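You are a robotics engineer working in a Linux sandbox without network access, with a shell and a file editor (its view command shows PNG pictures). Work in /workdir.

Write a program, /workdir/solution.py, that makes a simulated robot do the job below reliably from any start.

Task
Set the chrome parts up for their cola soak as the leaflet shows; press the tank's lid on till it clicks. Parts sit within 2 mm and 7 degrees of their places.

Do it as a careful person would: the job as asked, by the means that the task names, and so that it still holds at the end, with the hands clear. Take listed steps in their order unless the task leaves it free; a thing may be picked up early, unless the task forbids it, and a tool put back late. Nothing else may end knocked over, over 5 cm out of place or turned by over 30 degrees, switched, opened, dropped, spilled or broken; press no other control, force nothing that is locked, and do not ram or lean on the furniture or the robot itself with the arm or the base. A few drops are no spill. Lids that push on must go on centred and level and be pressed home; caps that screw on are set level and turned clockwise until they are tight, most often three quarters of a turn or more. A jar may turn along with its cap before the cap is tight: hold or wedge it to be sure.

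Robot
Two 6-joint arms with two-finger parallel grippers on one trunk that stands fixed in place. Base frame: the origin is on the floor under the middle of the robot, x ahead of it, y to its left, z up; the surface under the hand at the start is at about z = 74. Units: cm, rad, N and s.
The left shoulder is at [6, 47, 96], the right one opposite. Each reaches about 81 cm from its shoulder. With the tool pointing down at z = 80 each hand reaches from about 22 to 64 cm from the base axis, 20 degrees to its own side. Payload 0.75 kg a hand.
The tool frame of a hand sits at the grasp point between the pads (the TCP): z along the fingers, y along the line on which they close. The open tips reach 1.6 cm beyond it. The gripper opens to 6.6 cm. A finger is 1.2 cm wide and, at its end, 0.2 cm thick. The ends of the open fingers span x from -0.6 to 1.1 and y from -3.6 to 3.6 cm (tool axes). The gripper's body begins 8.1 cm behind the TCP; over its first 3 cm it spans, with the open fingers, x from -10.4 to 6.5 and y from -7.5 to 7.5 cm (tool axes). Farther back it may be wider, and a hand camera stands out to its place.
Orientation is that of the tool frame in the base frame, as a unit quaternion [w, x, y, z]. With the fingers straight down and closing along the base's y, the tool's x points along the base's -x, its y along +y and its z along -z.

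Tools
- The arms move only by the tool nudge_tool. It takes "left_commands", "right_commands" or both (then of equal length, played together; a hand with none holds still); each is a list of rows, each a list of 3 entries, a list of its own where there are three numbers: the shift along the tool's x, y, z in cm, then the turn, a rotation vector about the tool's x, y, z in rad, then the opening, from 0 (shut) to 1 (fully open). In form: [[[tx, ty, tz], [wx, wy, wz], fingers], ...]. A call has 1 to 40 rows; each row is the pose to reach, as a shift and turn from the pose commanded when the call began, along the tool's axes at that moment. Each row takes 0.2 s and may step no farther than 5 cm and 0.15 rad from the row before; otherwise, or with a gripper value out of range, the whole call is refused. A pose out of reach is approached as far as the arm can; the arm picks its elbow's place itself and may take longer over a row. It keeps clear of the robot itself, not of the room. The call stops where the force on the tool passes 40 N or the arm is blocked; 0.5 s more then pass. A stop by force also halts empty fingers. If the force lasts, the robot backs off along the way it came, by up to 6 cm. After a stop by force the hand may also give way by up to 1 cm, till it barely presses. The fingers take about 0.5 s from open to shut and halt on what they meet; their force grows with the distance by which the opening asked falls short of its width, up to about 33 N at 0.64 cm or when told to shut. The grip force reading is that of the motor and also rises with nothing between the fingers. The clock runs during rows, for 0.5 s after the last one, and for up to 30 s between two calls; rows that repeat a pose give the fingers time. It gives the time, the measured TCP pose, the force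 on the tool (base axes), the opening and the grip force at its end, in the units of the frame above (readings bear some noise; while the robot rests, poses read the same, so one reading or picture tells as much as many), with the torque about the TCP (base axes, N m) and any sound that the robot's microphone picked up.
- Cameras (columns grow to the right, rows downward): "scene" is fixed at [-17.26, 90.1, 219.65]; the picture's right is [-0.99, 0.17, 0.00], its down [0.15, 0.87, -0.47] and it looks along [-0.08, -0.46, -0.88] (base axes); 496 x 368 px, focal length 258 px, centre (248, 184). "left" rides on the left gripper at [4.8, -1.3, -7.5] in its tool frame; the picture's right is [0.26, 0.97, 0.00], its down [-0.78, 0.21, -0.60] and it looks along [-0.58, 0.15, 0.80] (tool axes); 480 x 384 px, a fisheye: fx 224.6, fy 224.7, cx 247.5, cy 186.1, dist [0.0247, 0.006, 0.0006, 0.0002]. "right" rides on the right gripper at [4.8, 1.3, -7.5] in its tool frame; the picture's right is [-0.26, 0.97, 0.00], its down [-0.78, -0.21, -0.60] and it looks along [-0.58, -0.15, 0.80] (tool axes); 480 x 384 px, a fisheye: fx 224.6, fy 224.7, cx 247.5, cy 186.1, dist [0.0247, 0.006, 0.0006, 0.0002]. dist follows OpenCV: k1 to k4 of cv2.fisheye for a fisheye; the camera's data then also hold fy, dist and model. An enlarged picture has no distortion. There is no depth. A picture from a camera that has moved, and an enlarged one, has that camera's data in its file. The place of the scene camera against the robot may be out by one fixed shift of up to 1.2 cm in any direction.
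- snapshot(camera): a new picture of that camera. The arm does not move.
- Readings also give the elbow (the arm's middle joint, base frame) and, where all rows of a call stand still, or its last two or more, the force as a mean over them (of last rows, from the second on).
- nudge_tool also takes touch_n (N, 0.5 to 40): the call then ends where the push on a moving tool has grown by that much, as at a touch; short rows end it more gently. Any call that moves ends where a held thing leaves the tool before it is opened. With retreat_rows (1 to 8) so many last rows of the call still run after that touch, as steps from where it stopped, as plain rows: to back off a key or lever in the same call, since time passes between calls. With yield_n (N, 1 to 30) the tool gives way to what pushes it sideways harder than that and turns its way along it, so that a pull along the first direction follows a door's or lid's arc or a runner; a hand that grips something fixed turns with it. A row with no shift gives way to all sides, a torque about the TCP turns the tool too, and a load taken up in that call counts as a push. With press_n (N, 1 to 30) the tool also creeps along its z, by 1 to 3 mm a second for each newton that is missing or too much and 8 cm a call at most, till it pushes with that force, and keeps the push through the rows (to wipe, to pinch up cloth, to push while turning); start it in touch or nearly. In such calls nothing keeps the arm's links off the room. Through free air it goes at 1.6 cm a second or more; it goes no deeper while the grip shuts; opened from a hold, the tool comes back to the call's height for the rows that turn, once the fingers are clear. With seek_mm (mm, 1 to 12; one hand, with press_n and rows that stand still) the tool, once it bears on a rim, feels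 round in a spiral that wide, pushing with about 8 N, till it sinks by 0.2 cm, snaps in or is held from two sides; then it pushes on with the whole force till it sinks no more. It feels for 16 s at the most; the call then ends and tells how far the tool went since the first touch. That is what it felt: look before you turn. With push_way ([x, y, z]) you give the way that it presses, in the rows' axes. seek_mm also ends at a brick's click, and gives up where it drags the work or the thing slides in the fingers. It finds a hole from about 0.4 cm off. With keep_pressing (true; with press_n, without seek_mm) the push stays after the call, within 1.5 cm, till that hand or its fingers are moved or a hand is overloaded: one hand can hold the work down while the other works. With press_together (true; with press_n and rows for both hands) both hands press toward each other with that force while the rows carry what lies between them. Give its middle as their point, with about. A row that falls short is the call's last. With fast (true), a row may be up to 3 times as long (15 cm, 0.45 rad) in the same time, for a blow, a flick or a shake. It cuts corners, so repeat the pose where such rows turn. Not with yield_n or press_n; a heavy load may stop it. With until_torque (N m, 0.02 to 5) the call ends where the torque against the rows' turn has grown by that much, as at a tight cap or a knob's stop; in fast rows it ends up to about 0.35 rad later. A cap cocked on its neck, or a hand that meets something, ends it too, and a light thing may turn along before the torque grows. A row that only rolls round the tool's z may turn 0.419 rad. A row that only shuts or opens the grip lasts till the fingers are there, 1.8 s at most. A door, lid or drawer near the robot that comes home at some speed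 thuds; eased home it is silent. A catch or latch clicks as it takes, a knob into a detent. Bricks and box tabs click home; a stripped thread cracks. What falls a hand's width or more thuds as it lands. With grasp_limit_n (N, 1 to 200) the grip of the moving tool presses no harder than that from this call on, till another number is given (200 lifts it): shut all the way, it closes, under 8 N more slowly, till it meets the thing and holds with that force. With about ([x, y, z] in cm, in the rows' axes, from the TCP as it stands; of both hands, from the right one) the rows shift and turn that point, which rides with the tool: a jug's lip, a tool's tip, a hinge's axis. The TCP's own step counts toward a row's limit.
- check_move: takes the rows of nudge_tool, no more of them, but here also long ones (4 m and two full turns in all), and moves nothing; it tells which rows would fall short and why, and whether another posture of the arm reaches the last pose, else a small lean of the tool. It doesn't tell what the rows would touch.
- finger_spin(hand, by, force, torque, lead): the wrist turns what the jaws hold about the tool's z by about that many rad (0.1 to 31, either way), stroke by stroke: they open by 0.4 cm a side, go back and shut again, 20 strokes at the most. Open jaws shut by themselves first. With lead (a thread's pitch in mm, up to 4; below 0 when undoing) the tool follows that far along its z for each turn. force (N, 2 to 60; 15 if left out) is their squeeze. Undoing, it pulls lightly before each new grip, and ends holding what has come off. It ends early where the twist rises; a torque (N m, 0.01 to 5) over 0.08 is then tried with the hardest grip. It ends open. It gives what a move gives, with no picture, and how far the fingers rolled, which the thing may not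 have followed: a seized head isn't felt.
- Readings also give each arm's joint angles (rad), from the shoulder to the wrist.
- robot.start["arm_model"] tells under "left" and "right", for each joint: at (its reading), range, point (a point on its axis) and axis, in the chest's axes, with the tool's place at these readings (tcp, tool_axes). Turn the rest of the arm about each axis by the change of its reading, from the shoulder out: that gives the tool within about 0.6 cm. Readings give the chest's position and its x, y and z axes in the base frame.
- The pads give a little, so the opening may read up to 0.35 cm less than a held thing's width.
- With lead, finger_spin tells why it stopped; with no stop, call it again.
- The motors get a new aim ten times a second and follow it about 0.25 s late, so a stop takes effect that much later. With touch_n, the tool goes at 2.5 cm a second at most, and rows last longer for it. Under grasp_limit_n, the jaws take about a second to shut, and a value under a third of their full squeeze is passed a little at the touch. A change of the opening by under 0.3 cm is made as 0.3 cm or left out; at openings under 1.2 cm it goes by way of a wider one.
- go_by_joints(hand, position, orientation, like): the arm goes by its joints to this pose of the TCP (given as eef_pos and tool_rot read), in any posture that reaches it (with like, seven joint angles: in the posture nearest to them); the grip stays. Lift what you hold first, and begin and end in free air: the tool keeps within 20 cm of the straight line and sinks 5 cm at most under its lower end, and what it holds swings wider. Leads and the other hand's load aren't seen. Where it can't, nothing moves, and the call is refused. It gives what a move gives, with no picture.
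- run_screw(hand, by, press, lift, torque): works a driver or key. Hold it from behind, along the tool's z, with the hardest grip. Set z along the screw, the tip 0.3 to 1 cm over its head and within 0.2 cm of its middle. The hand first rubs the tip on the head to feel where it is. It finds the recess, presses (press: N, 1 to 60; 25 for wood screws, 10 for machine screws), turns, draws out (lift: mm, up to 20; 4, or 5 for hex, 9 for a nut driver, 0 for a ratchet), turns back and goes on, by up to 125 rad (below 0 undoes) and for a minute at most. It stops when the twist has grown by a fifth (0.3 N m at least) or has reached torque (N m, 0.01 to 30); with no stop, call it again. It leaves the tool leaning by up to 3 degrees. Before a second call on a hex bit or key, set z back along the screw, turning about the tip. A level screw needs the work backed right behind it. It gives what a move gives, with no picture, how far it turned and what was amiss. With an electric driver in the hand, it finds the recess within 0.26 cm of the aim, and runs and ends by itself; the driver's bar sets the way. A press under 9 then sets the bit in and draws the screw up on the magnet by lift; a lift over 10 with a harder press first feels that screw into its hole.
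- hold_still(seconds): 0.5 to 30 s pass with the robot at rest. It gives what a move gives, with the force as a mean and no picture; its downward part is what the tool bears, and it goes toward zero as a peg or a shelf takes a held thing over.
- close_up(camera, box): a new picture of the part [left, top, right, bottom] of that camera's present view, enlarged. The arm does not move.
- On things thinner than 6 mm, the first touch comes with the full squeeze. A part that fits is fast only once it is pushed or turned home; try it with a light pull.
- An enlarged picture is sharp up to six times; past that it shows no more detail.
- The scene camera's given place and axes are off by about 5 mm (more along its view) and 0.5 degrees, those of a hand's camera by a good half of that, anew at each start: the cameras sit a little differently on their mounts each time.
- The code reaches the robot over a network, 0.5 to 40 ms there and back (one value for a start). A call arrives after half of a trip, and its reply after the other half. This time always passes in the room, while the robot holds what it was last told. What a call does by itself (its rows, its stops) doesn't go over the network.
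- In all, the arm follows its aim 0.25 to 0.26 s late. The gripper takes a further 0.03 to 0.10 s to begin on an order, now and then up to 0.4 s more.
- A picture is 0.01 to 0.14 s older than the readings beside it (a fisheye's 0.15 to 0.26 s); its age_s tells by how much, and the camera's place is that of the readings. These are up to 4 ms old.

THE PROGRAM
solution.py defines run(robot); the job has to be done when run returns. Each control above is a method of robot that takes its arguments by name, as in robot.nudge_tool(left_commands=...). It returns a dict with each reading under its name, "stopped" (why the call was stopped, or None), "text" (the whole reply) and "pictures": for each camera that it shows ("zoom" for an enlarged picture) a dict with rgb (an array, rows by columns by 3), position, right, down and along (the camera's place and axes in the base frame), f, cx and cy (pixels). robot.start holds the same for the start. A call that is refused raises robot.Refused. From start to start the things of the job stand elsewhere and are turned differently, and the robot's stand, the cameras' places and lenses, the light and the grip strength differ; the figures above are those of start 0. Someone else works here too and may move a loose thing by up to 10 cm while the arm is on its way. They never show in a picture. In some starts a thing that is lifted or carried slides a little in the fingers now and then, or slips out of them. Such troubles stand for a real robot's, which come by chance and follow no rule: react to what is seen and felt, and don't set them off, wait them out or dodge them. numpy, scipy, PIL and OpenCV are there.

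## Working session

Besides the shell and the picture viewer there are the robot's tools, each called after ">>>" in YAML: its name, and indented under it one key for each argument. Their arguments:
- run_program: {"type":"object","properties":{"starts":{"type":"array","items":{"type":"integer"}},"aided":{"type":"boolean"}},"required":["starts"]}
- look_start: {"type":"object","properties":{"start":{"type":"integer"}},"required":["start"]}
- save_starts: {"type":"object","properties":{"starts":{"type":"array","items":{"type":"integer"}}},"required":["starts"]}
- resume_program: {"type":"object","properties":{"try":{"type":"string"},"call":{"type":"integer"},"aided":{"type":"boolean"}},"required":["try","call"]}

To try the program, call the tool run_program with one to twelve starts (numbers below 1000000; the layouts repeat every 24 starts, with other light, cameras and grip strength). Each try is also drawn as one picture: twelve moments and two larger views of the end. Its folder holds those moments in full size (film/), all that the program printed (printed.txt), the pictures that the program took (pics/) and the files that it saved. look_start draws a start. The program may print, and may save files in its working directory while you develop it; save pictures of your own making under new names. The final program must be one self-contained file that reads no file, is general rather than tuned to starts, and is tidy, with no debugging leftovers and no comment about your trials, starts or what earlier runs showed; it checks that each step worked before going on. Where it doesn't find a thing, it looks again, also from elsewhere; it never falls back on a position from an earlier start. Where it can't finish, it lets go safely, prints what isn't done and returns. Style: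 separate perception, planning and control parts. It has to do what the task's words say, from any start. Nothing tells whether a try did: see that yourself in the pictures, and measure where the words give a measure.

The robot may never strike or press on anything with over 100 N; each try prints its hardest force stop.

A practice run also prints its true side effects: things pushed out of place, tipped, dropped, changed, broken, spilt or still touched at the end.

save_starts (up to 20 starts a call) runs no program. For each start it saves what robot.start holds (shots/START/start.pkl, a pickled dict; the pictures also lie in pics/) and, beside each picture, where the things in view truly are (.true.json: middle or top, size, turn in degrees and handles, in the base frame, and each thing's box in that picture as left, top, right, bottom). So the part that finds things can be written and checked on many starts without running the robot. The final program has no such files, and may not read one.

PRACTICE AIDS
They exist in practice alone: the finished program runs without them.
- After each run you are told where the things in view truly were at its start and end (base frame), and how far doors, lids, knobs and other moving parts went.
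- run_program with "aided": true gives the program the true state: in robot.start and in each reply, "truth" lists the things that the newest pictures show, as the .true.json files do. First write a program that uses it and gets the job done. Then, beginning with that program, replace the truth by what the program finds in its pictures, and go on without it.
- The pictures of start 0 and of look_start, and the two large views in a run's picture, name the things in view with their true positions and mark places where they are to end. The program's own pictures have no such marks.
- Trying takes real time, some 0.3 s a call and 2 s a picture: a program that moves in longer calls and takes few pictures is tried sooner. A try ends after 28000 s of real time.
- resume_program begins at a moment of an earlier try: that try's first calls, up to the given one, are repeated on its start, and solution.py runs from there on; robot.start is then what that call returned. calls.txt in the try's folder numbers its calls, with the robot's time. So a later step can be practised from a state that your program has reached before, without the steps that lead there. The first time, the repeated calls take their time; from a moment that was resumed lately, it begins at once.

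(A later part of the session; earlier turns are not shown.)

```bash
cd /workdir && cat src/45_detect.py src/50_kin.py src/55_calibrate.py src/60_room.py
```

```text
def ground_spread(board, kind, T, shift, turn):
    """How far a thing on the ground may be from T; across the board's edge its tilt is unsure as well."""
    foot = apply(T, kind.body.corners)
    astride = np.ptp(np.sign(board.beyond(foot[:, 0], foot[:, 1]) + [[-0.8], [0.8]])) > 0
    rise, tilt = (0.15, min(6, 15 / kind.body.radius)) if astride else (0.03, 0.4)
    tilt = tilt if T[2, 2] > 0.9 else max(tilt, 4)
    return spread_of(np.eye(3), (shift, shift, rise), (tilt, tilt, turn), T[:3, :3] @ kind.body.middle)


def clearest_views(views, shape, T, count):
    """The views that show most of a shape at a pose."""
    points = apply(T, shape.points[::4])
    return sorted(views, key=lambda view: -in_sight(view, points).mean()
                  / np.linalg.norm(view.T[:3, 3] - points.mean(0)))[:count]


def chrome_share(views, shape, T):
    """How much of a shape's top is without colour in the views, as chrome is that mirrors the ceiling."""
    points = apply(T, shape.face_points[shape.face_normals @ T[2, :3] > 0.85])
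    colours = np.vstack([sample(view.rgb, view.project(points)[:, None])[in_sight(view, points), 0] for view in views])
    return colour_masks(colours)['grey'].sum() / max(len(colours), 1)


def free_spots(overhead, board, things):
    """Which spots of the work area are not covered by the things."""
    free = (overhead.spots[..., 0] < board.near + 30).astype(np.uint8)
    for thing in things:
        cells = (apply(thing.T, thing.kind.body.corners)[:, 1::-1] - overhead.spots[0, 0, 1::-1]) / Overhead.CELL
        cv2.fillConvexPoly(free, cv2.convexHull(np.round(cells).astype(np.int32)), 0)
    return free > 0


def candidates(overhead, board, kind, known):
    """Fitted poses at which a thing of a kind may lie clear of the known things, the best first."""
    free, fits = free_spots(overhead, board, known), []
    for rest in kind.rests:
        for T in overhead.matches(kind, rest, free, 5 if kind.colour == 'grey' else 2):
            T = board.rested(kind.body, T)
            views = clearest_views(overhead.views, kind.shape, T, 4)
            fit = fit_shape(kind.shape, T, views, ground_spread(board, kind, T, 0.2, 15 / kind.body.radius), starts=2)
            fit.quality *= 1 if rest[2, 2] > 0 else 0.75
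            if kind.colour == 'grey':
                fit.quality *= min(1, chrome_share(views, kind.shape, fit.T) / 0.7)
            if fit.quality > 0.15 and all(gap_between(kind.body, fit.T, t.kind.body, t.T) > -0.2 for t in known):
                fits.append(fit)
    return sorted(fits, key=lambda fit: -fit.quality)[:6]


def detect(views, board, kinds, known):
    """A pose for each of the kinds, or None. Chrome parts look alike, so they are shared out together."""
    overhead, known, poses = Overhead(views, board), list(known), {}
    for index, kind in enumerate(kinds):
        for fit in candidates(overhead, board, kind, known)[:1] if kind.colour != 'grey' else ():
            poses[index] = fit.T
            known.append(Thing(kind, fit.T))
    chrome = {index: kind for index, kind in enumerate(kinds) if kind.colour == 'grey'}
    found = {kind: [(kind, fit) for fit in candidates(overhead, board, kind, known)] for kind in set(chrome.values())}
    clash = {(a, b) for (first, a), (second, b) in itertools.product(sum(found.values(), []), repeat=2)
             if a is b or gap_between(first.body, a.T, second.body, b.T) < -0.2}
    choices = itertools.product(*([fit for _, fit in found[kind]] + [None] for kind in chrome.values()))
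    best = max((fits for fits in choices if clash.isdisjoint(itertools.combinations(fits, 2))),
               key=lambda fits: sum(fit.quality for fit in fits if fit))
    poses.update({index: fit.T for index, fit in zip(chrome, best) if fit})
    return [poses.get(index) for index in range(len(kinds))]


# ======================================================================================
# Planning: the arm's kinematics and calibration
# ======================================================================================

JOINTS = [0, 1, 3, 4, 5, 6]  # the model's third joint is fixed


class Kinematics:
    """Forward and inverse kinematics of one arm in the base frame."""

    def __init__(self, model, chest):
        points = np.array(model['point'], float)
        upper = points[3] - points[1]
        self.shoulder = points[1] + chest
        self.upper = np.linalg.norm(upper)
        self.fore = np.linalg.norm(points[5] - points[3])
        self.hand = np.linalg.norm(model['tcp'] - points[5])
        self.bend = np.arccos(upper[2] / self.upper) - model['at'][1]
        self.sign = np.sign(model['axis'][0][2])

    def chain(self, q):
        """The tool's pose, and each joint's axis and a point on it."""
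        turn = rot_z(self.sign * q[0])
        elbow = self.shoulder + turn @ rot_y(q[1] + self.bend)[:, 2] * self.upper
        fore = turn @ rot_y(q[1] + q[2])
        wrist = elbow + fore[:, 2] * self.fore
        rolled = fore @ rot_z(self.sign * q[3])
        R = rolled @ rot_y(q[4]) @ rot_z(self.sign * q[5])
        axes = np.array([self.sign * UP, turn[:, 1], turn[:, 1], self.sign * fore[:, 2], rolled[:, 1],
                         self.sign * R[:, 2]])
        return (pose(wrist + R[:, 2] * self.hand, R), axes,
                np.array([self.shoulder, self.shoulder, elbow, wrist, wrist, wrist]))

    def forward(self, q):
        return self.chain(q)[0]

    def jacobian(self, q, point=None):
        T, axes, points = self.chain(q)
        return np.hstack([np.cross(axes, (T[:3, 3] if point is None else point) - points), axes]).T

    def inverse(self, T):
        """Joint angles (elbow up, wrist bent down) for one pose or many; out of reach, the stretched arm."""
        d = T[..., :3, 3] - self.hand * T[..., :3, 2] - self.shoulder
        span, azimuth = np.linalg.norm(d, axis=-1), np.arctan2(d[..., 1], d[..., 0])
        elbow = np.arccos(np.clip((span ** 2 - self.upper ** 2 - self.fore ** 2) / (2 * self.upper * self.fore), -1, 1))
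        lean = (np.arccos(d[..., 2] / span)
                - np.arctan2(self.fore * np.sin(elbow), self.upper + self.fore * np.cos(elbow)))
        ca, sa, cp, sp = np.cos(azimuth), np.sin(azimuth), np.cos(lean + elbow), np.sin(lean + elbow)
        fore = np.stack([ca * cp, sa * cp, -sp, -sa, ca, 0 * ca, ca * sp, sa * sp, cp], -1)
        M = fore.reshape(span.shape + (3, 3)) @ T[..., :3, :3]
        return np.stack([self.sign * azimuth, lean - self.bend, elbow + self.bend,
                         self.sign * np.arctan2(M[..., 1, 2], M[..., 0, 2]), np.arccos(np.clip(M[..., 2, 2], -1, 1)),
                         self.sign * np.arctan2(M[..., 2, 1], -M[..., 2, 0])], -1)


def strain(q):
    """How near postures are to the ends of the arm's reach and to its singular poses; inf beyond them."""
    _, lift, elbow, twist, bend, roll = np.moveaxis(q, -1, 0)
    allowed = (lift < 1.15) & (abs(elbow - 1.7) < 1.15) & (abs(twist) < 2.2) & (abs(bend - 1.2) < 0.9) & (abs(roll) < 2.9)
    excess = [(1.02 - elbow) / 0.26, abs(twist) / 1.5, (0.8 - bend) / 0.5, (bend - 1.85) / 0.25, (abs(roll) - 2.6) / 0.3]
    return np.where(allowed, (np.maximum(excess, 0) ** 2).sum(0), np.inf)


def camera_mount(side):
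    """The hand camera's nominal pose in the tool frame."""
    s = 1 if side == 'left' else -1
    axes = np.array([[0.26 * s, 0.97, 0], [-0.78, 0.21 * s, -0.60], [-0.58, 0.15 * s, 0.80]]).T
    return pose((4.8, -1.3 * s, -7.5), Rotation.from_matrix(axes).as_matrix())


class Calibration:
    """Kalman filter that turns an arm's joint readings into true poses in the world frame.

    State: lasting joint offsets, passing joint offsets, the shoulder's shift, the camera mount's error."""

    PASSING = np.array([0.4, 0.3, 0.4, 0.6, 0.5, 0.7]) * DEG

    def __init__(self, kinematics, side):
        self.kin = kinematics
        self.nominal_mount = camera_mount(side)
        self.x = np.zeros(21)
        self.P = np.diag(np.r_[np.array([1.5, 1.5, 2, 3, 3, 3.5]) * DEG, self.PASSING, 5.0, 5.0, 0.3,
                               [0.25] * 3, [0.3 * DEG] * 3] ** 2)
        self.last_q = None

    @property
    def offsets(self):
        return self.x[:6] + self.x[6:12]

    @property
    def mount(self):
        return moved(self.nominal_mount, self.x[15:])

    def tool(self, q):
        return shifted(self.kin.forward(q + self.offsets), self.x[12:15])

    def camera(self, q):
        return self.tool(q) @ self.mount

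    def joints(self, T):
        """The readings at which the tool truly stands at T."""
        return self.kin.inverse(shifted(T, -self.x[12:15])) - self.offsets

    def advance(self, q):
        """Lets the passing offsets fade with the way that the joints have gone."""
        if self.last_q is not None:
            keep = np.exp(-np.linalg.norm((q - self.last_q) * [2, 1, 1, 1, 1, 0.5]) / 1.5)
            fade = np.ones(21)
            fade[6:12] = keep
            self.x *= fade
            self.P *= np.outer(fade, fade)
            self.P[6:12, 6:12] += np.diag(self.PASSING ** 2) * (1 - keep ** 2 + 0.002)
        self.last_q = q

    def _sensitivity(self, q):
        J = self.kin.jacobian(q + self.offsets, self.camera(q)[:3, 3] - self.x[12:15])
        return np.hstack([J, J, np.eye(6)[:, :3], np.kron(np.eye(2), self.tool(q)[:3, :3])])

    def camera_spread(self, q):
        """Covariance of camera(q)."""
        H = self._sensitivity(q)
        return H @ self.P @ H.T

    def _correct(self, H, error, noise):
        gain = self.P @ H.T @ np.linalg.inv(H @ self.P @ H.T + noise)
        self.x = self.x + gain @ error
        self.P = self.P - gain @ H @ self.P
        self.P = (self.P + self.P.T) / 2

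    def see_camera(self, q, T, noise):
        """Takes in a measured pose of the camera."""
        x0, P0 = self.x, self.P
        for _ in range(3):
            H = self._sensitivity(q)
            error = difference(T, self.camera(q)) + H @ (self.x - x0)
            self.x, self.P = x0, P0
            self._correct(H, error, noise)

    def see_mount(self, mount, noise):
        """Takes in a measured pose of the camera in the tool frame."""
        self._correct(np.eye(21)[15:], difference(mount, self.mount), noise)


GRID_NOISE = np.diag([0.02] * 3 + [0.0005] * 3) ** 2


class Shot:
    """A hand camera's picture with the joint readings and the opening at which it was taken."""

    def __init__(self, picture, q, gap):
        self.picture, self.q, self.gap = picture, q, gap

    def view(self, cal, camera=None):
        view = View(self.picture, cal.camera(self.q) if camera is None else camera)
        view.blockers = [(shape, T, 0.08) for shape, T in hand_parts(view.T @ inv(cal.mount), self.gap)[:2]]
        return view


def anchor(cal, shot, origin):
    """Corrects the calibration by the grid in a picture; tells whether the grid was found."""
    cal.advance(shot.q)
    spread = cal.camera_spread(shot.q)
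    view = shot.view(cal)
    for rough in (False, True)[int(np.trace(spread[:3, :3]) > 0.5 ** 2):]:
        found = fit_grid(view, origin, rough)
        if found:
            noise = np.linalg.inv(4 * found[1]) + GRID_NOISE
            miss = difference(found[0], view.T)
            if miss @ np.linalg.solve(spread + noise + 16 * GRID_NOISE, miss) < 60:
                cal.see_camera(shot.q, found[0], noise)
                return True
    return False


def calibrate_arm(kinematics, side, shots):
    """An arm's calibration against the grid, up to a shift by whole heavy lines, and each shot's camera pose."""
    nominal = inv(camera_mount(side))
    tips = fit_shape(OPEN_TIPS, nominal, [View(shot.picture, np.eye(4)) for shot in shots[:6]],
                     spread_of(np.eye(3), 0.25, 0.3, -nominal[:3, 3]))
    for first in range(len(shots)):
        cal = Calibration(kinematics, side)
        cal.see_mount(inv(tips.T), np.diag([0.05] * 3 + [0.3 * DEG] * 3) ** 2)
        cameras = {}
        for shot in (shots[first:] + shots[:first]) * 2:
            if shot not in cameras and anchor(cal, shot, (0, 0)):
                cameras[shot] = cal.camera(shot.q)
        if len(cameras) >= 0.6 * len(shots):
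            return cal, cameras
    raise Trouble(f'the {side} camera does not make out the grid on the board')


def calibrate(arms, shots):
    """Calibrates both arms in one world frame; returns a crossing of heavy grid lines and the views."""
    results = [calibrate_arm(arm.kin, arm.side, shots[arm]) for arm in arms]
    period = 5 * GRID_PITCH
    phase = np.mean([np.exp(-2j * np.pi * cal.x[12:14] / period) for cal, _ in results], 0)
    origin = np.angle(phase) * period / (2 * np.pi)
    views = []
    for arm, (cal, cameras) in zip(arms, results):
        shift = np.r_[wrap(cal.x[12:14] + origin, period) - cal.x[12:14], 0]
        cal.x[12:15] += shift
        arm.cal = cal
        views += [shot.view(cal, shifted(camera, shift)) for shot, camera in cameras.items()]
    return origin, views


# ======================================================================================
# Planning: room to move
# ======================================================================================

CLUTTER_TOP = 83.0  # nothing on or beside the board is higher, save for the leaflet and the can behind it


class Room:
    """The board and the things on and about it."""

    def __init__(self):
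        self.board = None
        self.things = []

    def one(self, kind):
        return next((thing for thing in self.things if thing.kind is kind), None)

    def outside(self, points):
        """How far points keep from the leaflet, the robot's stand and what stands beside the board."""
        x, y, z = points.T
        beside = np.minimum(x - 20, np.minimum(self.board.left + 9 - y, y - self.board.right + 1))
        return np.minimum(self.board.near + 32.5 - x, np.maximum(beside, z - CLUTTER_TOP)).min()

    def above_ground(self, points):
        return (points[:, 2] - self.board.ground(points[:, 0], points[:, 1])).min()

    def gaps(self, parts, ignore=()):
        """The gap between some shapes and each of the things."""
        return np.array([min(gap_between(shape, T, thing.kind.body, thing.T) for shape, T in parts)
                         for thing in self.things if thing not in ignore] + [9.0])

    def crowding(self, tool, gap, ignore=(), least=0.03):
        """What it costs to have a hand at a pose: 0 with room to spare, inf where it touches something."""
        parts = hand_parts(tool, gap)
        fingers, wrist = (np.vstack([apply(T, shape.corners) for shape, T in some]) for some in (parts[:2], parts[2:]))
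        if self.above_ground(fingers) < 0.08 or self.above_ground(wrist) < 0.8 or self.outside(np.r_[fingers, wrist]) < 0:
            return np.inf
        gaps = np.minimum(self.gaps(parts[:2], ignore), self.gaps(parts[2:], ignore) - 0.4)
        return np.inf if gaps.min() < least else 3 * (np.maximum(0.5 - gaps, 0) ** 2 / 0.25).sum()

    def route(self, arm, goal):
        """Tool poses from over the arm's present pose to over the goal, only as high as the way calls for."""
        start, end = arm.q, arm.cal.joints(goal)
        count = int(max(np.linalg.norm(goal[:3, 3] - arm.T[:3, 3]), 20 * abs(end - start).max()) / 2.2) + 2
        load = [thing for thing in self.things if thing.rides(arm)]
        vias, heights = [], []
        for s in (1 - np.cos(np.linspace(0, np.pi, count + 1))) / 2:
            via = arm.cal.tool(start + (end - start) * s)
            via[2, 3] = arm.T[2, 3] + (goal[2, 3] - arm.T[2, 3]) * s
            for _ in range(40):
                parts = hand_parts(via, arm.gap) + [(thing.kind.body, via @ inv(arm.T) @ thing.T) for thing in load]
                points = np.vstack([apply(T, shape.corners) for shape, T in parts])
                lack = 1.5 - min(self.above_ground(points), self.gaps(parts, load).min())
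                lack = lack if load else max(lack, CLUTTER_TOP - points[:, 2].min())
                if lack < 0.01:
                    break
                via = raised(via, max(lack, 0.4))
            vias.append(via)
            heights.append(via[2, 3])
        heights = ndimage.maximum_filter1d(heights, 5)
        heights = np.minimum(np.maximum.accumulate(heights), np.maximum.accumulate(heights[::-1])[::-1])
        return [raised(via, height - via[2, 3]) for via, height in zip(vias, heights)]
```

```bash
cd /workdir && cat src/65_plan.py src/70_arm.py
```

```text
# ======================================================================================
# Planning: grips and moves
# ======================================================================================

HOVER = 5.0
DETOUR = 1.8  # what it costs to set a thing down on the way, for the other arm to take it on
RELEASE = 0.45  # how much wider than a thing the fingers open to let it go


def approach_gap(grip):
    return min(FULL_OPENING, grip.width + 1.6)


class Access:
    """What it costs one arm to hold a thing at any of some poses, grip by grip. Room is checked on demand."""

    def __init__(self, room, arm, thing, poses, picking, grips=None, extra=0.0):
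        self.room, self.arm, self.thing, self.picking = room, arm, thing, picking
        self.grips = grips or thing.kind.grips
        self.poses = np.array(poses)
        self.tools = self.poses @ np.array([grip.T for grip in self.grips])[:, None]
        sight = unit(PINCH - arm.cal.mount[:3, 3])
        self.costs = (np.maximum(*(strain(arm.cal.joints(raised(self.tools, height))) for height in (0, HOVER + 2)))
                      + 2 * (1 + self.tools[..., 2, 2]) + 1 + self.tools[..., 2, :3] @ sight + extra)
        self.checked = np.zeros(self.costs.shape, bool)

    def refine(self, g):
        """Adds the crowding to a grip's cheapest pose; tells whether that was still to be done."""
        p = self.costs[g].argmin()
        if self.checked[g, p]:
            return False
        self.checked[g, p] = True
        grip, tool = self.grips[g], self.tools[g, p]
        gap = approach_gap(grip) if self.picking else min(FULL_OPENING, grip.width + RELEASE)
        ignore = [] if self.picking else [self.thing]
        crowding = self.room.crowding(tool, gap, ignore)
        if np.isfinite(crowding):
            crowding = max(crowding, self.room.crowding(raised(tool, 2.0), gap, [self.thing]))
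        self.costs[g, p] += crowding
        return True


class Plan:
    """One arm's grip on a thing, with the thing's pose at each end of the move."""

    def __init__(self, cost, arm, thing, grip, poses):
        self.cost, self.arm, self.thing, self.grip, self.poses = cost, arm, thing, grip, poses


def cheapest(*accesses, limit=np.inf):
    """The plan with the one grip that suits all these accesses of an arm best, or None."""
    first = accesses[0]
    while True:
        totals = sum(access.costs.min(1) for access in accesses) + [grip.cost for grip in first.grips]
        g = totals.argmin()
        if totals[g] >= limit:
            return None
        if not any(access.refine(g) for access in accesses):
            poses = [access.poses[access.costs[g].argmin()] for access in accesses]
            return Plan(totals[g], first.arm, first.thing, first.grips[g], poses)


def best_of(plans):
    return min((plan for plan in plans if plan), key=lambda plan: plan.cost, default=None)


def direct_plan(room, arms, thing, goals, extra=0.0):
    """One arm picks the thing up and sets it down at one of the goals."""
    return best_of(cheapest(Access(room, arm, thing, thing.T @ thing.kind.turns, True),
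                            Access(room, arm, thing, goals, False, extra=extra)) for arm in arms)


def seating_costs(room, arm, thing, stations):
    """By grip and station: about what it costs an arm to seat a thing when the tank stands there."""
    goals = np.array([seat.poses(seat.host_in_tank)[::1 if thing.kind.period else 2]
                      for seat in SEATS if seat.kind is thing.kind])
    access = Access(room, arm, thing, (stations[:, None, None] @ goals).reshape(-1, 4, 4), False)
    steep = access.tools[..., 2, 2] < -np.cos((23 if thing.kind.colour == 'grey' else 50) * DEG)
    return np.where(steep, access.costs, np.inf).reshape(-1, len(stations), *goals.shape[:2]).min(3).mean(2)


def station_costs(room, arms, stations):
    """For each station, about what it costs to draw the tank there and to bring the loose parts to it."""
    tank, total = room.one(tank_kind), 0
    for thing in room.things:
        if thing.kind.grips and thing.seat is None:
            picks = [Access(room, arm, thing, thing.T @ thing.kind.turns, True).costs.min(1)[:, None] for arm in arms]
            places = [Access(room, arm, tank, stations, False).costs if thing is tank
                      else seating_costs(room, arm, thing, stations) for arm in arms]
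            direct = np.add(picks, places).min((0, 1))
            if thing is tank:
                total += (direct + 1) * (abs(stations - tank.T).max((1, 2)) > 0)
            else:
                detour = DETOUR * (1 if thing.kind.body.radius < 7 else 5)
                total += np.minimum(direct, np.min(places, (0, 1)) + detour).clip(0, 15)
    return total


def plan_station(room, arms):
    """A place for the tank well within the arms' reach, and the things that are in its way there."""
    tank, footprint = room.one(tank_kind), Shape([block(8.2, 6.2, 0.8, -0.6, TANK_TOP)], spacing=1)
    stations = np.array([tank.T] + [pose((room.board.near + x, y, BOARD_Z), rot_z((yaw - 90) * DEG))
                                    for x in np.arange(6.5, 12, 1.6) for y in range(-14, 15, 2) for yaw in (-12, 0, 12)])
    others = [thing for thing in room.things if thing is not tank and not thing.rides(tank)]
    best = (np.inf, None, [])
    for cost, station in sorted(zip(station_costs(room, arms, stations), stations), key=lambda option: option[0]):
        if cost >= best[0]:
            break
        way = [moved(tank.T, difference(station, tank.T) * s) for s in (0.25, 0.5, 0.75)]
        blocking = [thing for thing in others
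                    if any(gap_between(footprint, T, thing.kind.body, thing.T) < 0.8 for T in way)
                    or gap_between(footprint, station, thing.kind.body, thing.T) < (2.8 if thing.kind in SLOTTED else 1.5)]
        cost += sum(0.8 if thing.kind.colour == 'grey' else 2 if thing.kind.grips else np.inf for thing in blocking)
        best = min(best, (cost, station, blocking), key=lambda option: option[0])
    if best[1] is None:
        raise Trouble('there is no room for the tank within reach')
    return best[1:]


def free_places(room, thing, rest, reserved):
    """Poses at which a thing can rest on level ground with room all round, and what speaks against each."""
    board, body, cell = room.board, thing.kind.body, 0.25
    corner = np.array([20, board.right - 1])
    free = np.zeros((int((board.near + 13) / cell), int((board.left - board.right + 2) / cell)), np.uint8)
    free[1:-1, 1:-1] = 1
    for shape, T in [(other.kind.body, other.T) for other in room.things if other is not thing] + reserved:
        cells = np.round((apply(T, shape.corners)[:, :2] - corner) / cell).astype(np.int32)
        cv2.fillConvexPoly(free, cv2.convexHull(cells[:, ::-1].copy()), 0)
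    places = np.array([pose((x, y, board.ground(x, y)), rot_z(yaw)) @ resting(body, rest)
                       for x in np.arange(27, 60, 2.0) for y in np.arange(board.right + 5, board.left - 4, 2.5)
                       for yaw in np.arange(0, 6.28, 30 * DEG)[:1 if rest[2, 2] > 0.9 and not thing.kind.period else None]])
    points = np.vstack([body.points[::4], body.face_points[::8]])
    x, y = np.moveaxis(points @ places[:, :2, :3].transpose(0, 2, 1) + places[:, None, :2, 3], 2, 0)
    space = ndimage.map_coordinates(ndimage.distance_transform_edt(free) * cell,
                                    [(x - corner[0]) / cell, (y - corner[1]) / cell], order=0).min(1)
    beyond = board.beyond(x, y)
    good = (space > 1.2) & ((beyond.min(1) > 0.8) | (beyond.max(1) < -0.4)) & (x.min(1) > 22.5)
    costs = np.linalg.norm(places[:, :3, 3] - thing.middle, axis=1) / 40 + np.maximum(4 - space, 0) / 2
    return places[good], (costs + 0.4 * (beyond.max(1) > 0))[good]


def parking_plan(room, arms, thing, station, rest=np.eye(3)):
    """One arm moves a thing out of the tank's way, to a spot from which it is easily brought to its seat."""
    tank = room.one(tank_kind)
    reserved = [(TANK_WALLS, moved(tank.T, difference(station, tank.T) * s)) for s in (0.5, 1)]
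    places, costs = free_places(room, thing, rest, reserved)
    if not len(places):
        return None
    turns = thing.kind.turns[::1 if thing.kind.period else 3]
    places, costs = (places[:, None] @ turns).reshape(-1, 4, 4), np.repeat(costs, len(turns))
    onward = np.min([(Access(room, arm, thing, places, True).costs
                      + seating_costs(room, arm, thing, station[None])).min(0) for arm in arms], 0)
    costs = costs + np.minimum(onward, 12)
    return direct_plan(room, arms, thing, places, costs)


def lookouts(arm, eye):
    """Tool poses that put the camera at the eye, looking about straight down, with their costs; the best first."""
    tools = np.array([pose(eye, UPSIDE_DOWN @ rot_z(roll) @ rot_x(-pitch)) @ inv(arm.cal.mount)
                      for roll in np.arange(0, 360, 15) * DEG for pitch in np.array([10, 20, 30]) * DEG])
    corners = np.vstack([apply(T, shape.corners) for shape, T in hand_parts(np.eye(4), FULL_OPENING)])
    points = corners @ tools[:, :3, :3].transpose(0, 2, 1) + tools[:, None, :3, 3]
    joints = arm.cal.joints(tools)
    costs = strain(joints) + 0.15 * abs(joints - arm.q).sum(1) + 0.8 * np.arccos(-(tools @ arm.cal.mount)[:, 2, 2])
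    costs[(points[..., 2].min(1) < CLUTTER_TOP + 1) | (points[..., 0].max(1) > 69)] = np.inf
    return [(costs[k], tools[k]) for k in np.argsort(costs) if costs[k] < np.inf]


def viewpoint(arms, thing):
    """The cost, the arm and the tool pose of the look from above that shows most of a thing."""
    points, options = apply(thing.T, thing.kind.shape.points[::3]), []
    for arm, back, height in itertools.product(arms, (0, 4, 8, 12), (20, 23)):
        view, toward = View(arm.lens, None), unit((arm.kin.shoulder - thing.middle) * [1, 1, 0])
        for cost, tool in lookouts(arm, np.r_[thing.middle[:2], BOARD_Z + height] + back * toward)[:12]:
            view.T = tool @ arm.cal.mount
            view.blockers = [(shape, T, 0.3) for shape, T in hand_parts(tool, FULL_OPENING)[:2]]
            options.append((cost + back / 12 + height / 20 - 8 * in_sight(view, points).mean(), arm, tool))
    if not options:
        raise Trouble(f'no camera can get over the {thing.kind.name}')
    return min(options, key=lambda option: option[0])


# ======================================================================================
# Control: one arm
# ======================================================================================

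class Friction:
    """Learns how far each joint rests from its command: a sag, and a play to either side of it."""

    SCATTER = np.array([1.5, 1.3, 1.8, 2.0, 2.0, 2.3]) * 1e-3
    SAG_SPREAD = np.array([1, 6, 5, 2, 3, 1]) * 1e-3

    def __init__(self):
        self.x = np.array([[0, -18, -7, 0, -1, 0], [3.3, 13.5, 6, 3, 4.5, 4]]).T * 1e-3
        self.P = np.array([np.diag([s, p * 1e-3]) ** 2 for s, p in zip(self.SAG_SPREAD, [1, 4, 3, 1, 2, 1.5])])

    def lead(self, way):
        return self.x[:, 0] + way * self.x[:, 1]

    def forget(self, travel):
        self.P[:, 0, 0] += self.SAG_SPREAD ** 2 * min(travel, 1) * 0.5 + 1e-7
        self.P[:, 1, 1] += (0.15 * self.x[:, 1]) ** 2 * min(travel, 1)

    def learn(self, way, lead, change):
        """A joint that has stayed where it was needs more lead than it had."""
        for j in np.nonzero(way)[0]:
            h, stuck = np.array([1, way[j]]), change[j] * way[j] < 6e-4
            variance = h @ self.P[j] @ h + self.SCATTER[j] ** 2
            gain = self.P[j] @ h / variance
            self.x[j] += gain * np.clip(lead[j] - h @ self.x[j] + stuck * way[j] * variance ** 0.5, -0.015, 0.015)
            self.P[j] -= np.outer(gain, h @ self.P[j]) * (not stuck)


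class Arm:
    """Moves one arm. The joints stick, so each is led past its goal."""

    STIFFNESS = np.array([35000, 35000, 35000, 12000, 12000, 12000])  # N cm per rad

    def __init__(self, robot, side):
        self.robot, self.side, self.sign = robot, side, 1 if side == 'left' else -1
        self.kin = Kinematics(robot.start['arm_model'][side], np.round(robot.start['chest position'], 1))
        self.cal = Calibration(self.kin, side)
        self.friction = Friction()
        self.lens = robot.start['pictures'][side]
        self.gap = FULL_OPENING
        self.q = None
        self.read(robot.start)
        self.aim = self.kin.forward(self.q + self.friction.lead(0))

    def read(self, reply):
        """Takes the readings from a reply; the finer reading of the position sharpens the joint angles."""
        q = np.array(reply[self.side + '_joint angles'], float)[JOINTS]
        J = self.kin.jacobian(q)[:3]
        miss = reply[self.side + '_eef_pos'] - self.kin.forward(q)[:3, 3]
        if self.q is not None:
            self.friction.forget(np.linalg.norm((q - self.q)[1:5]))
        self.q = q + J.T @ np.linalg.solve(J @ J.T + 300 * np.eye(3), miss)
        self.opening = reply[self.side + '_opening']
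        self.force = np.array(reply[self.side + '_force'], float)
        self.reply = reply
        self.cal.advance(self.q)

    @property
    def T(self):
        return self.cal.tool(self.q)

    def send(self, aims, gaps=None, **options):
        """Plays commanded poses (base frame) as rows, filling in rows where a step is too long."""
        gaps = [self.gap] * len(aims) if gaps is None else gaps
        rows, last = [], self.aim
        for aim, gap in zip(aims, gaps):
            step = difference(aim, last)
            count = int(max(np.linalg.norm(step[:3]) / 4.8, np.linalg.norm(step[3:]) / 0.145)) + 1
            rows += [(moved(last, step * k / count), gap) for k in range(1, count + 1)]
            last = aim
        for first in range(0, len(rows), 40):
            part = rows[first:first + 40]
            local = [(inv(self.aim) @ aim, gap) for aim, gap in part]
            commands = [[T[:3, 3].tolist(), rot_log(T[:3, :3]).tolist(), float(np.clip(gap / FULL_OPENING, 0, 1))]
                        for T, gap in local]
            reply = self.robot.nudge_tool(**{self.side + '_commands': commands}, **options)
            self.read(reply)
            self.aim, self.gap = part[-1]
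            if reply['stopped'] or 'out of reach' in reply['text']:
                self.aim = self.kin.forward(self.q + self.friction.lead(0))
                return reply['stopped'] or 'out of reach'
        return None

    def step(self, goal, way, push=None):
        """A short, exact move to joint readings; way tells for each joint the direction in which it goes.

        push is the downward force (N) with which the tool is to bear on what it may touch; None in free air."""
        start = self.q
        command = goal + self.friction.lead(way) - (push or 0) * self.kin.jacobian(goal)[2] / self.STIFFNESS
        aim = self.kin.forward(command)
        try:
            reply = self.robot.go_by_joints(
                hand=self.side, position=aim[:3, 3].tolist(), like=np.insert(command, 2, 0).tolist(),
                orientation=np.roll(Rotation.from_matrix(aim[:3, :3]).as_quat(), 1).tolist())
        except self.robot.Refused:
            return self.send([aim] * 2)
        self.read(reply)
        self.aim = aim
        if push is None and not reply['stopped']:
            self.friction.learn(way, command - self.q, self.q - start)
        return reply['stopped']

    def follow(self, path, rest=1):
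        """Follows joint readings row by row; returns why the arm stopped short, or None."""
        aims, last, way = [], self.q, np.zeros(6)
        for q in path:
            moving = abs(q - last) > 4e-4
            way = np.where(moving, np.sign(q - last), way)
            last = np.where(moving, q, last)
            aims.append(self.kin.forward(q + self.friction.lead(way)))
        return self.send(aims + aims[-1:] * rest)

    def close_in(self, T, weights, push=None):
        """One exact step toward T by those joints whose move gains more than it scatters."""
        J = weights[:, None] * self.kin.jacobian(self.q)
        miss = weights * difference(T, self.T)
        scatter = ((J * Friction.SCATTER) ** 2).sum(0)
        options = []
        for used in list(itertools.product((0, 1), repeat=6))[1:]:
            if push is not None and not used[1]:
                continue
            change = np.linalg.solve((J * used).T @ (J * used) + 0.3 * np.eye(6), (J * used).T @ miss)
            options.append((((miss - J @ change) ** 2).sum() + scatter @ used, change))
        change = min(options, key=lambda option: option[0])[1]
        way = np.sign(np.round(change, 6))
        way[1] = 1 if push else way[1]
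        return self.step(self.q + change, way, push)

    def sink(self, T, weights, pace=0.2, force=4.5):
        """Goes straight down to T in short steps, or till something bears the tool; returns the height left."""
        push, height = 0.0, self.T[2, 3] - T[2, 3]
        while height > 0 and push <= 2 * force:
            self.close_in(raised(T, height - pace), np.r_[weights[:2], 1, weights[3:]], push)
            way, height = height - self.T[2, 3] + T[2, 3], self.T[2, 3] - T[2, 3]
            if way < 0.4 * pace and push and self.force[2] > force:
                break
            push = push + 1.5 if way < 0.4 * pace else max(0.0, push - (way > pace))
        return height

    def settle(self, T, tolerance, tries=6, weights=np.array([1, 1, 0.4, 2, 2, 3])):
        """Creeps up on a pose in free air; returns the weighted distance that is left."""
        for attempt in range(tries + 1):
            left = np.linalg.norm(weights * difference(T, self.T))
            if left < tolerance or attempt == tries:
                return left
            self.close_in(T, weights)

    def line(self, T, pace=2.0):
        """Moves the tool straight to T, by about pace cm a row."""
        start = self.T
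        step = difference(T, start)
        count = int(max(np.linalg.norm(step[:3]), 30 * np.linalg.norm(step[3:])) / pace) + 1
        return self.follow([self.cal.joints(moved(start, step * k / count)) for k in range(1, count + 1)])

    def swing(self, T, pace=4.0):
        """Goes to T by the joints, keeping the tool's height even."""
        start, goal = self.q, self.cal.joints(T)
        z0 = self.T[2, 3]
        count = int(max(np.linalg.norm(T[:3, 3] - self.T[:3, 3]), 30 * abs(goal - start).max()) / pace * 1.3) + 2
        path = []
        for s in (1 - np.cos(np.pi * np.arange(1, count + 1) / count)) / 2:
            via = self.cal.tool(start + (goal - start) * s)
            via[2, 3] = max(via[2, 3], z0 + (T[2, 3] - z0) * s)
            path.append(self.cal.joints(via))
        return self.follow(path)

    def relax(self):
        """Takes the lead off all joints, so that the tool stays where it is when the fingers move."""
        self.step(self.q, np.zeros(6), 0)

    def grip(self, gap, **options):
        return self.send([self.aim] * 3, [gap] * 3, **options)

    def park(self):
        """Takes the hand up and back to its own side."""
        home = pose((27, 36 * self.sign, 102), rot_z(-0.5 * self.sign) @ rot_y(np.pi))
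        if np.linalg.norm(home[:3, 3] - self.T[:3, 3]) > 6:
            if self.T[2, 3] < CLUTTER_TOP + 3:
                self.line(raised(self.T, CLUTTER_TOP + 4 - self.T[2, 3]))
            self.swing(home)
```

```bash
cd /workdir && cat src/75_eyes.py src/80_hands.py src/90_job.py
```

```text
# ======================================================================================
# Perception on the robot: looking at the room and at single things
# ======================================================================================

SURVEY_SPOTS = np.array([(42, 36), (57, 34), (57, 19), (54, 4), (44, 15), (34, 4), (34, 22)])
SURVEY_HEIGHT = 98.0


class Eyes:
    """Takes pictures with the hands' cameras and keeps the things' poses up to date."""

    def __init__(self, robot, arms, room):
        self.robot, self.arms, self.room = robot, arms, room
        self.rounds = 0

    def shoot(self, arm):
        arm.read(self.robot.hold_still(seconds=0.5))
        return Shot(self.robot.snapshot(camera=arm.side)['pictures'][arm.side], arm.q, arm.opening)

    def view(self, arm):
        shot = self.shoot(arm)
        anchor(arm.cal, shot, self.room.board.origin)
        view = shot.view(arm.cal)
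        self.room.board.mute(view)
        return view

    def enlarged(self, arm, view, thing):
        """A closer picture of a thing, if it is small in the view."""
        uv = view.project(apply(thing.T, thing.kind.shape.corners))
        size = view.rgb.shape[1::-1]
        half = int(np.ptp(uv, axis=0).max() / 2) + 18
        if half > 130:
            return view
        x, y = np.clip((uv.max(0) + uv.min(0)) / 2, half, np.subtract(size, half)).astype(int).tolist()
        reply = self.robot.close_up(camera=arm.side, box=[x - half, y - half, x + half, y + half])
        closer = View(reply['pictures']['zoom'], view.T)
        closer.blockers = view.blockers
        self.room.board.mute(closer)
        return closer

    def tour(self, arm, take):
        """Takes a picture from each of the spots over one arm's half of the table; each round has other spots."""
        shift = 2.5 * min(self.rounds, 1) * np.array([np.cos(2.4 * self.rounds), np.sin(2.4 * self.rounds)])
        pictures = []
        for x, y in SURVEY_SPOTS + shift:
            for _, tool in lookouts(arm, (x, y * arm.sign, SURVEY_HEIGHT))[:1]:
                arm.swing(tool)
                pictures.append(take(arm))
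        arm.park()
        return pictures

    def survey(self):
        """Views of the whole work area. The first ones also calibrate the arms and show the board."""
        for arm in self.arms:
            arm.park()
        self.rounds += 1
        if self.room.board:
            return [view for arm in self.arms for view in self.tour(arm, self.view)]
        origin, views = calibrate(self.arms, {arm: self.tour(arm, self.shoot) for arm in self.arms})
        self.room.board = Board(views, origin)
        for view in views:
            self.room.board.mute(view)
        return views

    def fit(self, arm, view, thing, spread):
        """Fits a thing in a view, leaving out what other things hide of it."""
        blockers = [(LID_FRAME if other.kind is lid_kind else other.kind.body, other.T, 0.1)
                    for other in self.room.things if other is not thing and other.kind is not tank_kind]
        return fit_shape(thing.kind.shape, thing.T, [self.enlarged(arm, view, thing)], spread, blockers)

    def standing(self, arm, view, thing, shift=0.25):
        """Sharpens the pose of a thing that stands on the ground or in its place."""
        turn = 45 * shift / thing.kind.body.radius if thing.kind.period or tilt_of(thing.T) > 0.5 else 0.01
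        if thing.carrier:
            spread = spread_of(np.eye(3), (shift, shift, 0.06), (0.4, 0.4, turn))
        else:
            spread = ground_spread(self.room.board, thing.kind, thing.T, shift, turn)
        fit = self.fit(arm, view, thing, spread)
        if fit.quality < SURE[thing.kind.colour]:
            raise Trouble(f'the {thing.kind.name} is not where it was')
        thing.T = fit.T

    def through_lid(self, arm, view):
        """Sharpens the tank's pose by the rack in it, which shows through the lid's window."""
        tank, rack = self.room.one(tank_kind), self.room.one(rack_kind)
        fit = self.fit(arm, view, rack, spread_of(np.eye(3), (0.15, 0.15, 0.03), (0.3, 0.3, 1)))
        if fit.quality < 0.15:
            raise Trouble('the tank is not where it was')
        tank.T = fit.T @ inv(rack.local)

    def held(self, arm, view, thing):
        """Measures how a thing sits in the fingers; it may have slid in them."""
        R, about = arm.T[:3, :3], apply(arm.T, PINCH) - thing.T[:3, 3]
        fits = [self.fit(arm, view, thing, spread_of(R, (shift, 0.03, shift), (1.5, turn, 1.5), about))
                for shift, turn in ((0.12, 2),)]
        fit = max(fits, key=lambda fit: fit.quality)
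        if fit.quality < SURE[thing.kind.colour]:
            raise Trouble(f'the {thing.kind.name} does not show in the fingers')
        thing.T = fit.T


SURE = dict(yellow=0.2, blue=0.25, red=0.2, wood=0.2, glass=0.2, grey=0.15)


# ======================================================================================
# Control: picking, carrying and fitting
# ======================================================================================

HOOK = 0.55  # how far the lid's low corner hangs over the tank's rim when its neighbours touch


def tool_for(thing, T, height=0.0):
    """The tool's pose that puts the held thing so high over T."""
    return raised(T, height) @ inv(thing.local)


def weights_for(thing):
    """How much each error of a held thing's pose counts: three shifts and three turns."""
    radius = thing.kind.body.radius
    return np.array([1, 1, 0.4, 4, 4, 0.8 * radius * bool(thing.kind.period) + 0.5])


class Hands:
    """The skills of the two arms, each checked by the cameras and the readings."""

    def __init__(self, arms, eyes, room):
        self.arms, self.eyes, self.room = arms, eyes, room

    def travel(self, arm, goal):
        for other in self.arms:
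            if other is not arm:
                other.park()
        vias = self.room.route(arm, goal)
        stopped = arm.line(vias[0]) if vias[0][2, 3] > arm.T[2, 3] + 0.5 else None
        stopped = stopped or arm.follow([arm.cal.joints(via) for via in vias[1:]])
        if stopped:
            raise Trouble(f'the {arm.side} arm was stopped on its way: {stopped}')
        arm.line(goal)

    def look_at(self, thing):
        """A view of a thing from above, by the arm that has the better one."""
        _, arm, tool = viewpoint(self.arms, thing)
        self.travel(arm, tool)
        return arm, self.eyes.view(arm)

    def check_grip(self, arm, thing):
        if abs(arm.opening - thing.width + 0.1) > min(0.55, 0.5 * thing.width + 0.1):
            raise Trouble(f'the fingers stand at {arm.opening:.1f} cm, so they do not hold the {thing.kind.name}')

    def pick(self, thing, plan):
        arm, grip = plan.arm, inv(thing.T) @ plan.poses[0] @ plan.grip.T
        self.travel(arm, raised(thing.T @ grip, HOVER))
        self.eyes.standing(arm, self.eyes.view(arm), thing)
        tool = thing.T @ grip
        arm.grip(approach_gap(plan.grip))
        arm.line(raised(tool, 2.8))
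        arm.settle(raised(tool, 2.8), 0.25, 2)
        arm.settle(tool, 0.14, 4, np.array([1, 1, 0.8, 2, 2, 3]))
        if np.linalg.norm(arm.T[:3, 3] - tool[:3, 3]) > 0.45:
            raise Trouble(f'the fingers did not get round the {thing.kind.name}')
        arm.relax()
        arm.grip(0)
        thing.width = plan.grip.width
        self.check_grip(arm, thing)
        thing.ride(arm)
        thing.seat, thing.local = None, shifted(thing.local, -Y * apply(thing.local @ grip, PINCH)[1])

    def release(self, arm, thing, host=None):
        arm.relax()
        arm.grip(min(FULL_OPENING, max(1.3, thing.width + RELEASE)))
        thing.ride(host)
        tool = arm.T
        arm.close_in(raised(tool, 2.0), np.array([1, 1, 0.4, 2, 2, 3]))
        arm.line(raised(tool, HOVER + 1.5))
        arm.grip(FULL_OPENING)

    def regard(self, arm, thing, host=None):
        """Looks how a thing sits in the fingers, and where its host is."""
        self.check_grip(arm, thing)
        view = self.eyes.view(arm)
        self.eyes.held(arm, view, thing)
        if thing.kind is lid_kind and host:
            self.eyes.through_lid(arm, view)
        elif host:
            self.eyes.standing(arm, view, host, 0.15)

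    def best_goal(self, arm, thing, goals):
        """Of some poses for the held thing, the one that suits its present grip best."""
        plan = cheapest(Access(self.room, arm, thing, goals, False, [Grip(inv(thing.local), thing.width)]))
        if plan is None:
            raise Trouble(f'the {thing.kind.name} cannot be set down as it is held')
        return plan.poses[0]

    def set_down(self, arm, thing, goal):
        self.travel(arm, raised(goal, 1.5) @ inv(thing.local))
        self.regard(arm, thing)
        weights = weights_for(thing) * [0.5, 0.5, 1, 1, 1, 0.3]
        arm.settle(raised(goal, 0.5) @ inv(thing.local), 0.1, 3, weights)
        arm.sink(raised(goal, -0.4) @ inv(thing.local), weights, force=3)
        self.release(arm, thing)
        thing.T = pose(np.r_[thing.T[:2, 3], goal[2, 3]], goal[:3, :3])
        self.eyes.standing(arm, self.eyes.view(arm), thing)

    def drag(self, tank, station):
        plan = best_of(cheapest(Access(self.room, arm, tank, [tank.T], True),
                                Access(self.room, arm, tank, [station], False)) for arm in self.arms)
        if plan is None:
            raise Trouble('the tank is out of reach')
        arm = plan.arm
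        self.pick(tank, plan)
        arm.line(raised(arm.T, 0.4))
        arm.line(raised(station, 0.4) @ inv(tank.local), 0.8)
        arm.settle(station @ inv(tank.local), 0.2, 2)
        self.release(arm, tank)
        tank.T = pose(np.r_[tank.T[:2, 3], BOARD_Z], rot_z(yaw_of(tank.T)))
        self.eyes.standing(*self.look_at(tank), tank, 0.5)

    def lower(self, arm, tool, weights):
        """Goes straight down through free air in exact steps."""
        drop = arm.T[2, 3] - tool[2, 3]
        for height in np.linspace(drop, 0, int(abs(drop) / 2.2) + 2)[1:]:
            arm.close_in(raised(tool, height), weights)

    def bring_over(self, arm, thing, seat):
        """Brings the held thing to just over its seat; returns its goal in the host's frame."""
        host = self.room.one(seat.host_kind)
        goal = inv(host.T) @ self.best_goal(arm, thing, seat.poses(host.T))
        if np.linalg.norm(thing.T[:3, 3] - (host.T @ goal)[:3, 3]) > 0.6:
            hover = max(seat.depth + 2.5, BOARD_Z + TANK_TOP + 1.3 - (host.T @ goal)[2, 3])
            self.travel(arm, tool_for(thing, host.T @ goal, hover))
            self.regard(arm, thing, None if thing.kind is rack_kind else host)
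            arm.settle(tool_for(thing, host.T @ goal, hover), 0.2, 2, weights_for(thing))
            self.lower(arm, tool_for(thing, host.T @ goal, seat.depth + 1), weights_for(thing))
        return goal

    def enter(self, arm, thing, host, goal, depth):
        """Lines the held thing up over a goal on its host and lets it down as far as it goes."""
        weights = weights_for(thing)
        arm.settle(tool_for(thing, host.T @ goal, depth + 0.45), 0.1, 4, weights)
        self.regard(arm, thing, host)
        arm.settle(tool_for(thing, host.T @ goal, depth + 0.35), 0.06, 4, weights)
        arm.sink(tool_for(thing, host.T @ goal, -0.3), weights)

    def insert(self, arm, thing, seat):
        host, goal = self.room.one(seat.host_kind), self.bring_over(arm, thing, seat)
        for attempt in range(5):
            self.enter(arm, thing, host, goal, seat.depth)
            self.regard(arm, thing, host)
            if difference(thing.T, host.T @ goal)[2] < 0.25:
                return
        raise Trouble(f'the {thing.kind.name} does not go into its place')

    def close_lid(self, arm, lid, seat):
        """The lid fits closely. So one corner is hung over the tank and drawn home; then the lid is levelled."""
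        tank, goal, weights = self.room.one(tank_kind), self.bring_over(arm, lid, seat), weights_for(lid)
        for corner in np.array([(1, 1, 0), (-1, -1, 0), (1, -1, 0), (-1, 1, 0)]):
            leaning = moved(goal, np.r_[0.2 * corner, np.cross(UP, corner * HOOK / [16.4, 12.4, 1])])
            self.enter(arm, lid, tank, leaning, seat.depth + HOOK)
            for drawn in (0.12, 0.24, 0.33, 0.33):
                tool = tool_for(lid, tank.T @ shifted(leaning, -drawn * corner))
                arm.close_in(raised(tool, arm.T[2, 3] - tool[2, 3] - 0.05), weights, 2.5)
            level = tank.T @ goal
            level[:2, 3] = lid.T[:2, 3]
            arm.sink(tool_for(lid, level, -0.3), weights)
            self.regard(arm, lid, tank)
            if difference(lid.T, tank.T @ goal)[2] < 0.5:
                return self.press_home(arm, lid)
        raise Trouble('the lid does not go over the tank')

    def press_home(self, arm, lid):
        """Presses the held lid down, harder and harder, till it clicks."""
        tool = arm.T
        for push in range(6, 40, 4):
            arm.close_in(raised(tool, arm.T[2, 3] - tool[2, 3]), weights_for(lid), push)
            if 'click' in arm.reply['text']:
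                return
        raise Trouble('the lid did not click')


# ======================================================================================
# The job
# ======================================================================================

KINDS = [rack_kind, lid_kind, funnel_kind, tank_kind, stand_kind, rim_kind, rim_kind, grille_kind, bumper_kind]


class Job:
    """Works through the leaflet's steps; after a trouble it takes stock anew and goes on from there."""

    def __init__(self, robot):
        self.arms = [Arm(robot, side) for side in ('left', 'right')]
        self.room = Room()
        self.eyes = Eyes(robot, self.arms, self.room)
        self.hands = Hands(self.arms, self.eyes, self.room)
        self.sure = self.stationed = False

    def open_seats(self):
        return [seat for seat in SEATS if all(thing.seat is not seat for thing in self.room.things)]

    def missing(self):
        kinds = list(KINDS)
        for thing in self.room.things:
            kinds.remove(thing.kind)
        return kinds

    def take_stock(self):
        room, tank = self.room, self.room.one(tank_kind)
        room.things = [thing for thing in room.things if thing.seat in SEATS]
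        if room.things:
            room.things.append(tank)
        views = []
        for _ in range(2):
            views += self.eyes.survey()
            kinds = self.missing()
            room.things += [Thing(kind, T) for kind, T in zip(kinds, detect(views, room.board, kinds, room.things))
                            if T is not None]
            if set(self.missing()) <= {stand_kind}:
                break
        tank = room.one(tank_kind)
        if tank is None:
            raise Trouble('the tank is not to be seen')
        if tank.T[0, 1] < 0:
            tank.T = tank.T @ pose(rotation=rot_z(np.pi))
        self.sure, self.stationed = True, False

    def park(self, thing, station):
        plan = parking_plan(self.room, self.arms, thing, station)
        if plan is None:
            raise Trouble(f'there is no way to move the {thing.kind.name} aside')
        self.hands.pick(thing, plan)
        self.hands.set_down(plan.arm, thing, plan.poses[1])

    def bring_tank(self):
        tank = self.room.one(tank_kind)
        station, blocking = plan_station(self.room, self.arms)
        if not np.allclose(station, tank.T):
            for thing in blocking:
                self.park(thing, station)
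            self.hands.drag(tank, station)
        self.stationed = True

    def fetch(self, seat):
        """Picks up a part for a seat, after moving it within the other arm's reach if need be."""
        room = self.room
        things = [thing for thing in room.things if thing.kind is seat.kind and thing.seat not in SEATS]
        if not things:
            raise Trouble(f'the {seat.kind.name} is not to be seen')
        for _ in range(3):
            plan = best_of(direct_plan(room, self.arms, thing, seat.poses(room.one(seat.host_kind).T)) for thing in things)
            detour = None if plan and plan.cost < 3 else best_of(
                parking_plan(room, self.arms, thing, room.one(tank_kind).T) for thing in things)
            if plan and not (detour and detour.cost + DETOUR < plan.cost):
                self.hands.pick(plan.thing, plan)
                return plan.arm, plan.thing
            if detour:
                self.hands.pick(detour.thing, detour)
                self.hands.set_down(detour.arm, detour.thing, detour.poses[1])
        raise Trouble(f'no hand can bring the {seat.kind.name} to its place')

    def seat_held(self, arm, thing, seat):
        host = self.room.one(seat.host_kind)
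        (self.hands.close_lid if thing.kind is lid_kind else self.hands.insert)(arm, thing, seat)
        self.hands.release(arm, thing, host)
        thing.local = min(seat.local @ thing.kind.turns, key=lambda T: np.linalg.norm(difference(T, thing.local)))
        view = self.eyes.view(arm)
        if thing.kind is lid_kind:
            self.eyes.through_lid(arm, view)
        else:
            self.eyes.standing(arm, view, host, 0.15)
        self.eyes.standing(arm, view, thing, 0.15)
        thing.seat = seat

    def next_step(self):
        if not self.sure:
            self.take_stock()
        elif not self.stationed:
            self.bring_tank()
        else:
            seat = self.open_seats()[0]
            self.seat_held(*self.fetch(seat), seat)

    def let_go(self):
        for arm in self.arms:
            for thing in self.room.things:
                if thing.carrier is arm:
                    self.hands.release(arm, thing)
            arm.grip(FULL_OPENING)

    def run(self):
        troubles = 0
        while self.open_seats() and troubles < 3:
            try:
                self.next_step()
            except Trouble as trouble:
                print('Trouble:', trouble)
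                troubles, self.sure = troubles + 1, False
                self.let_go()
        for arm in self.arms:
            arm.park()
        for seat in self.open_seats():
            print('Not done:', seat.name)


def run(robot):
    Job(robot).run()
```

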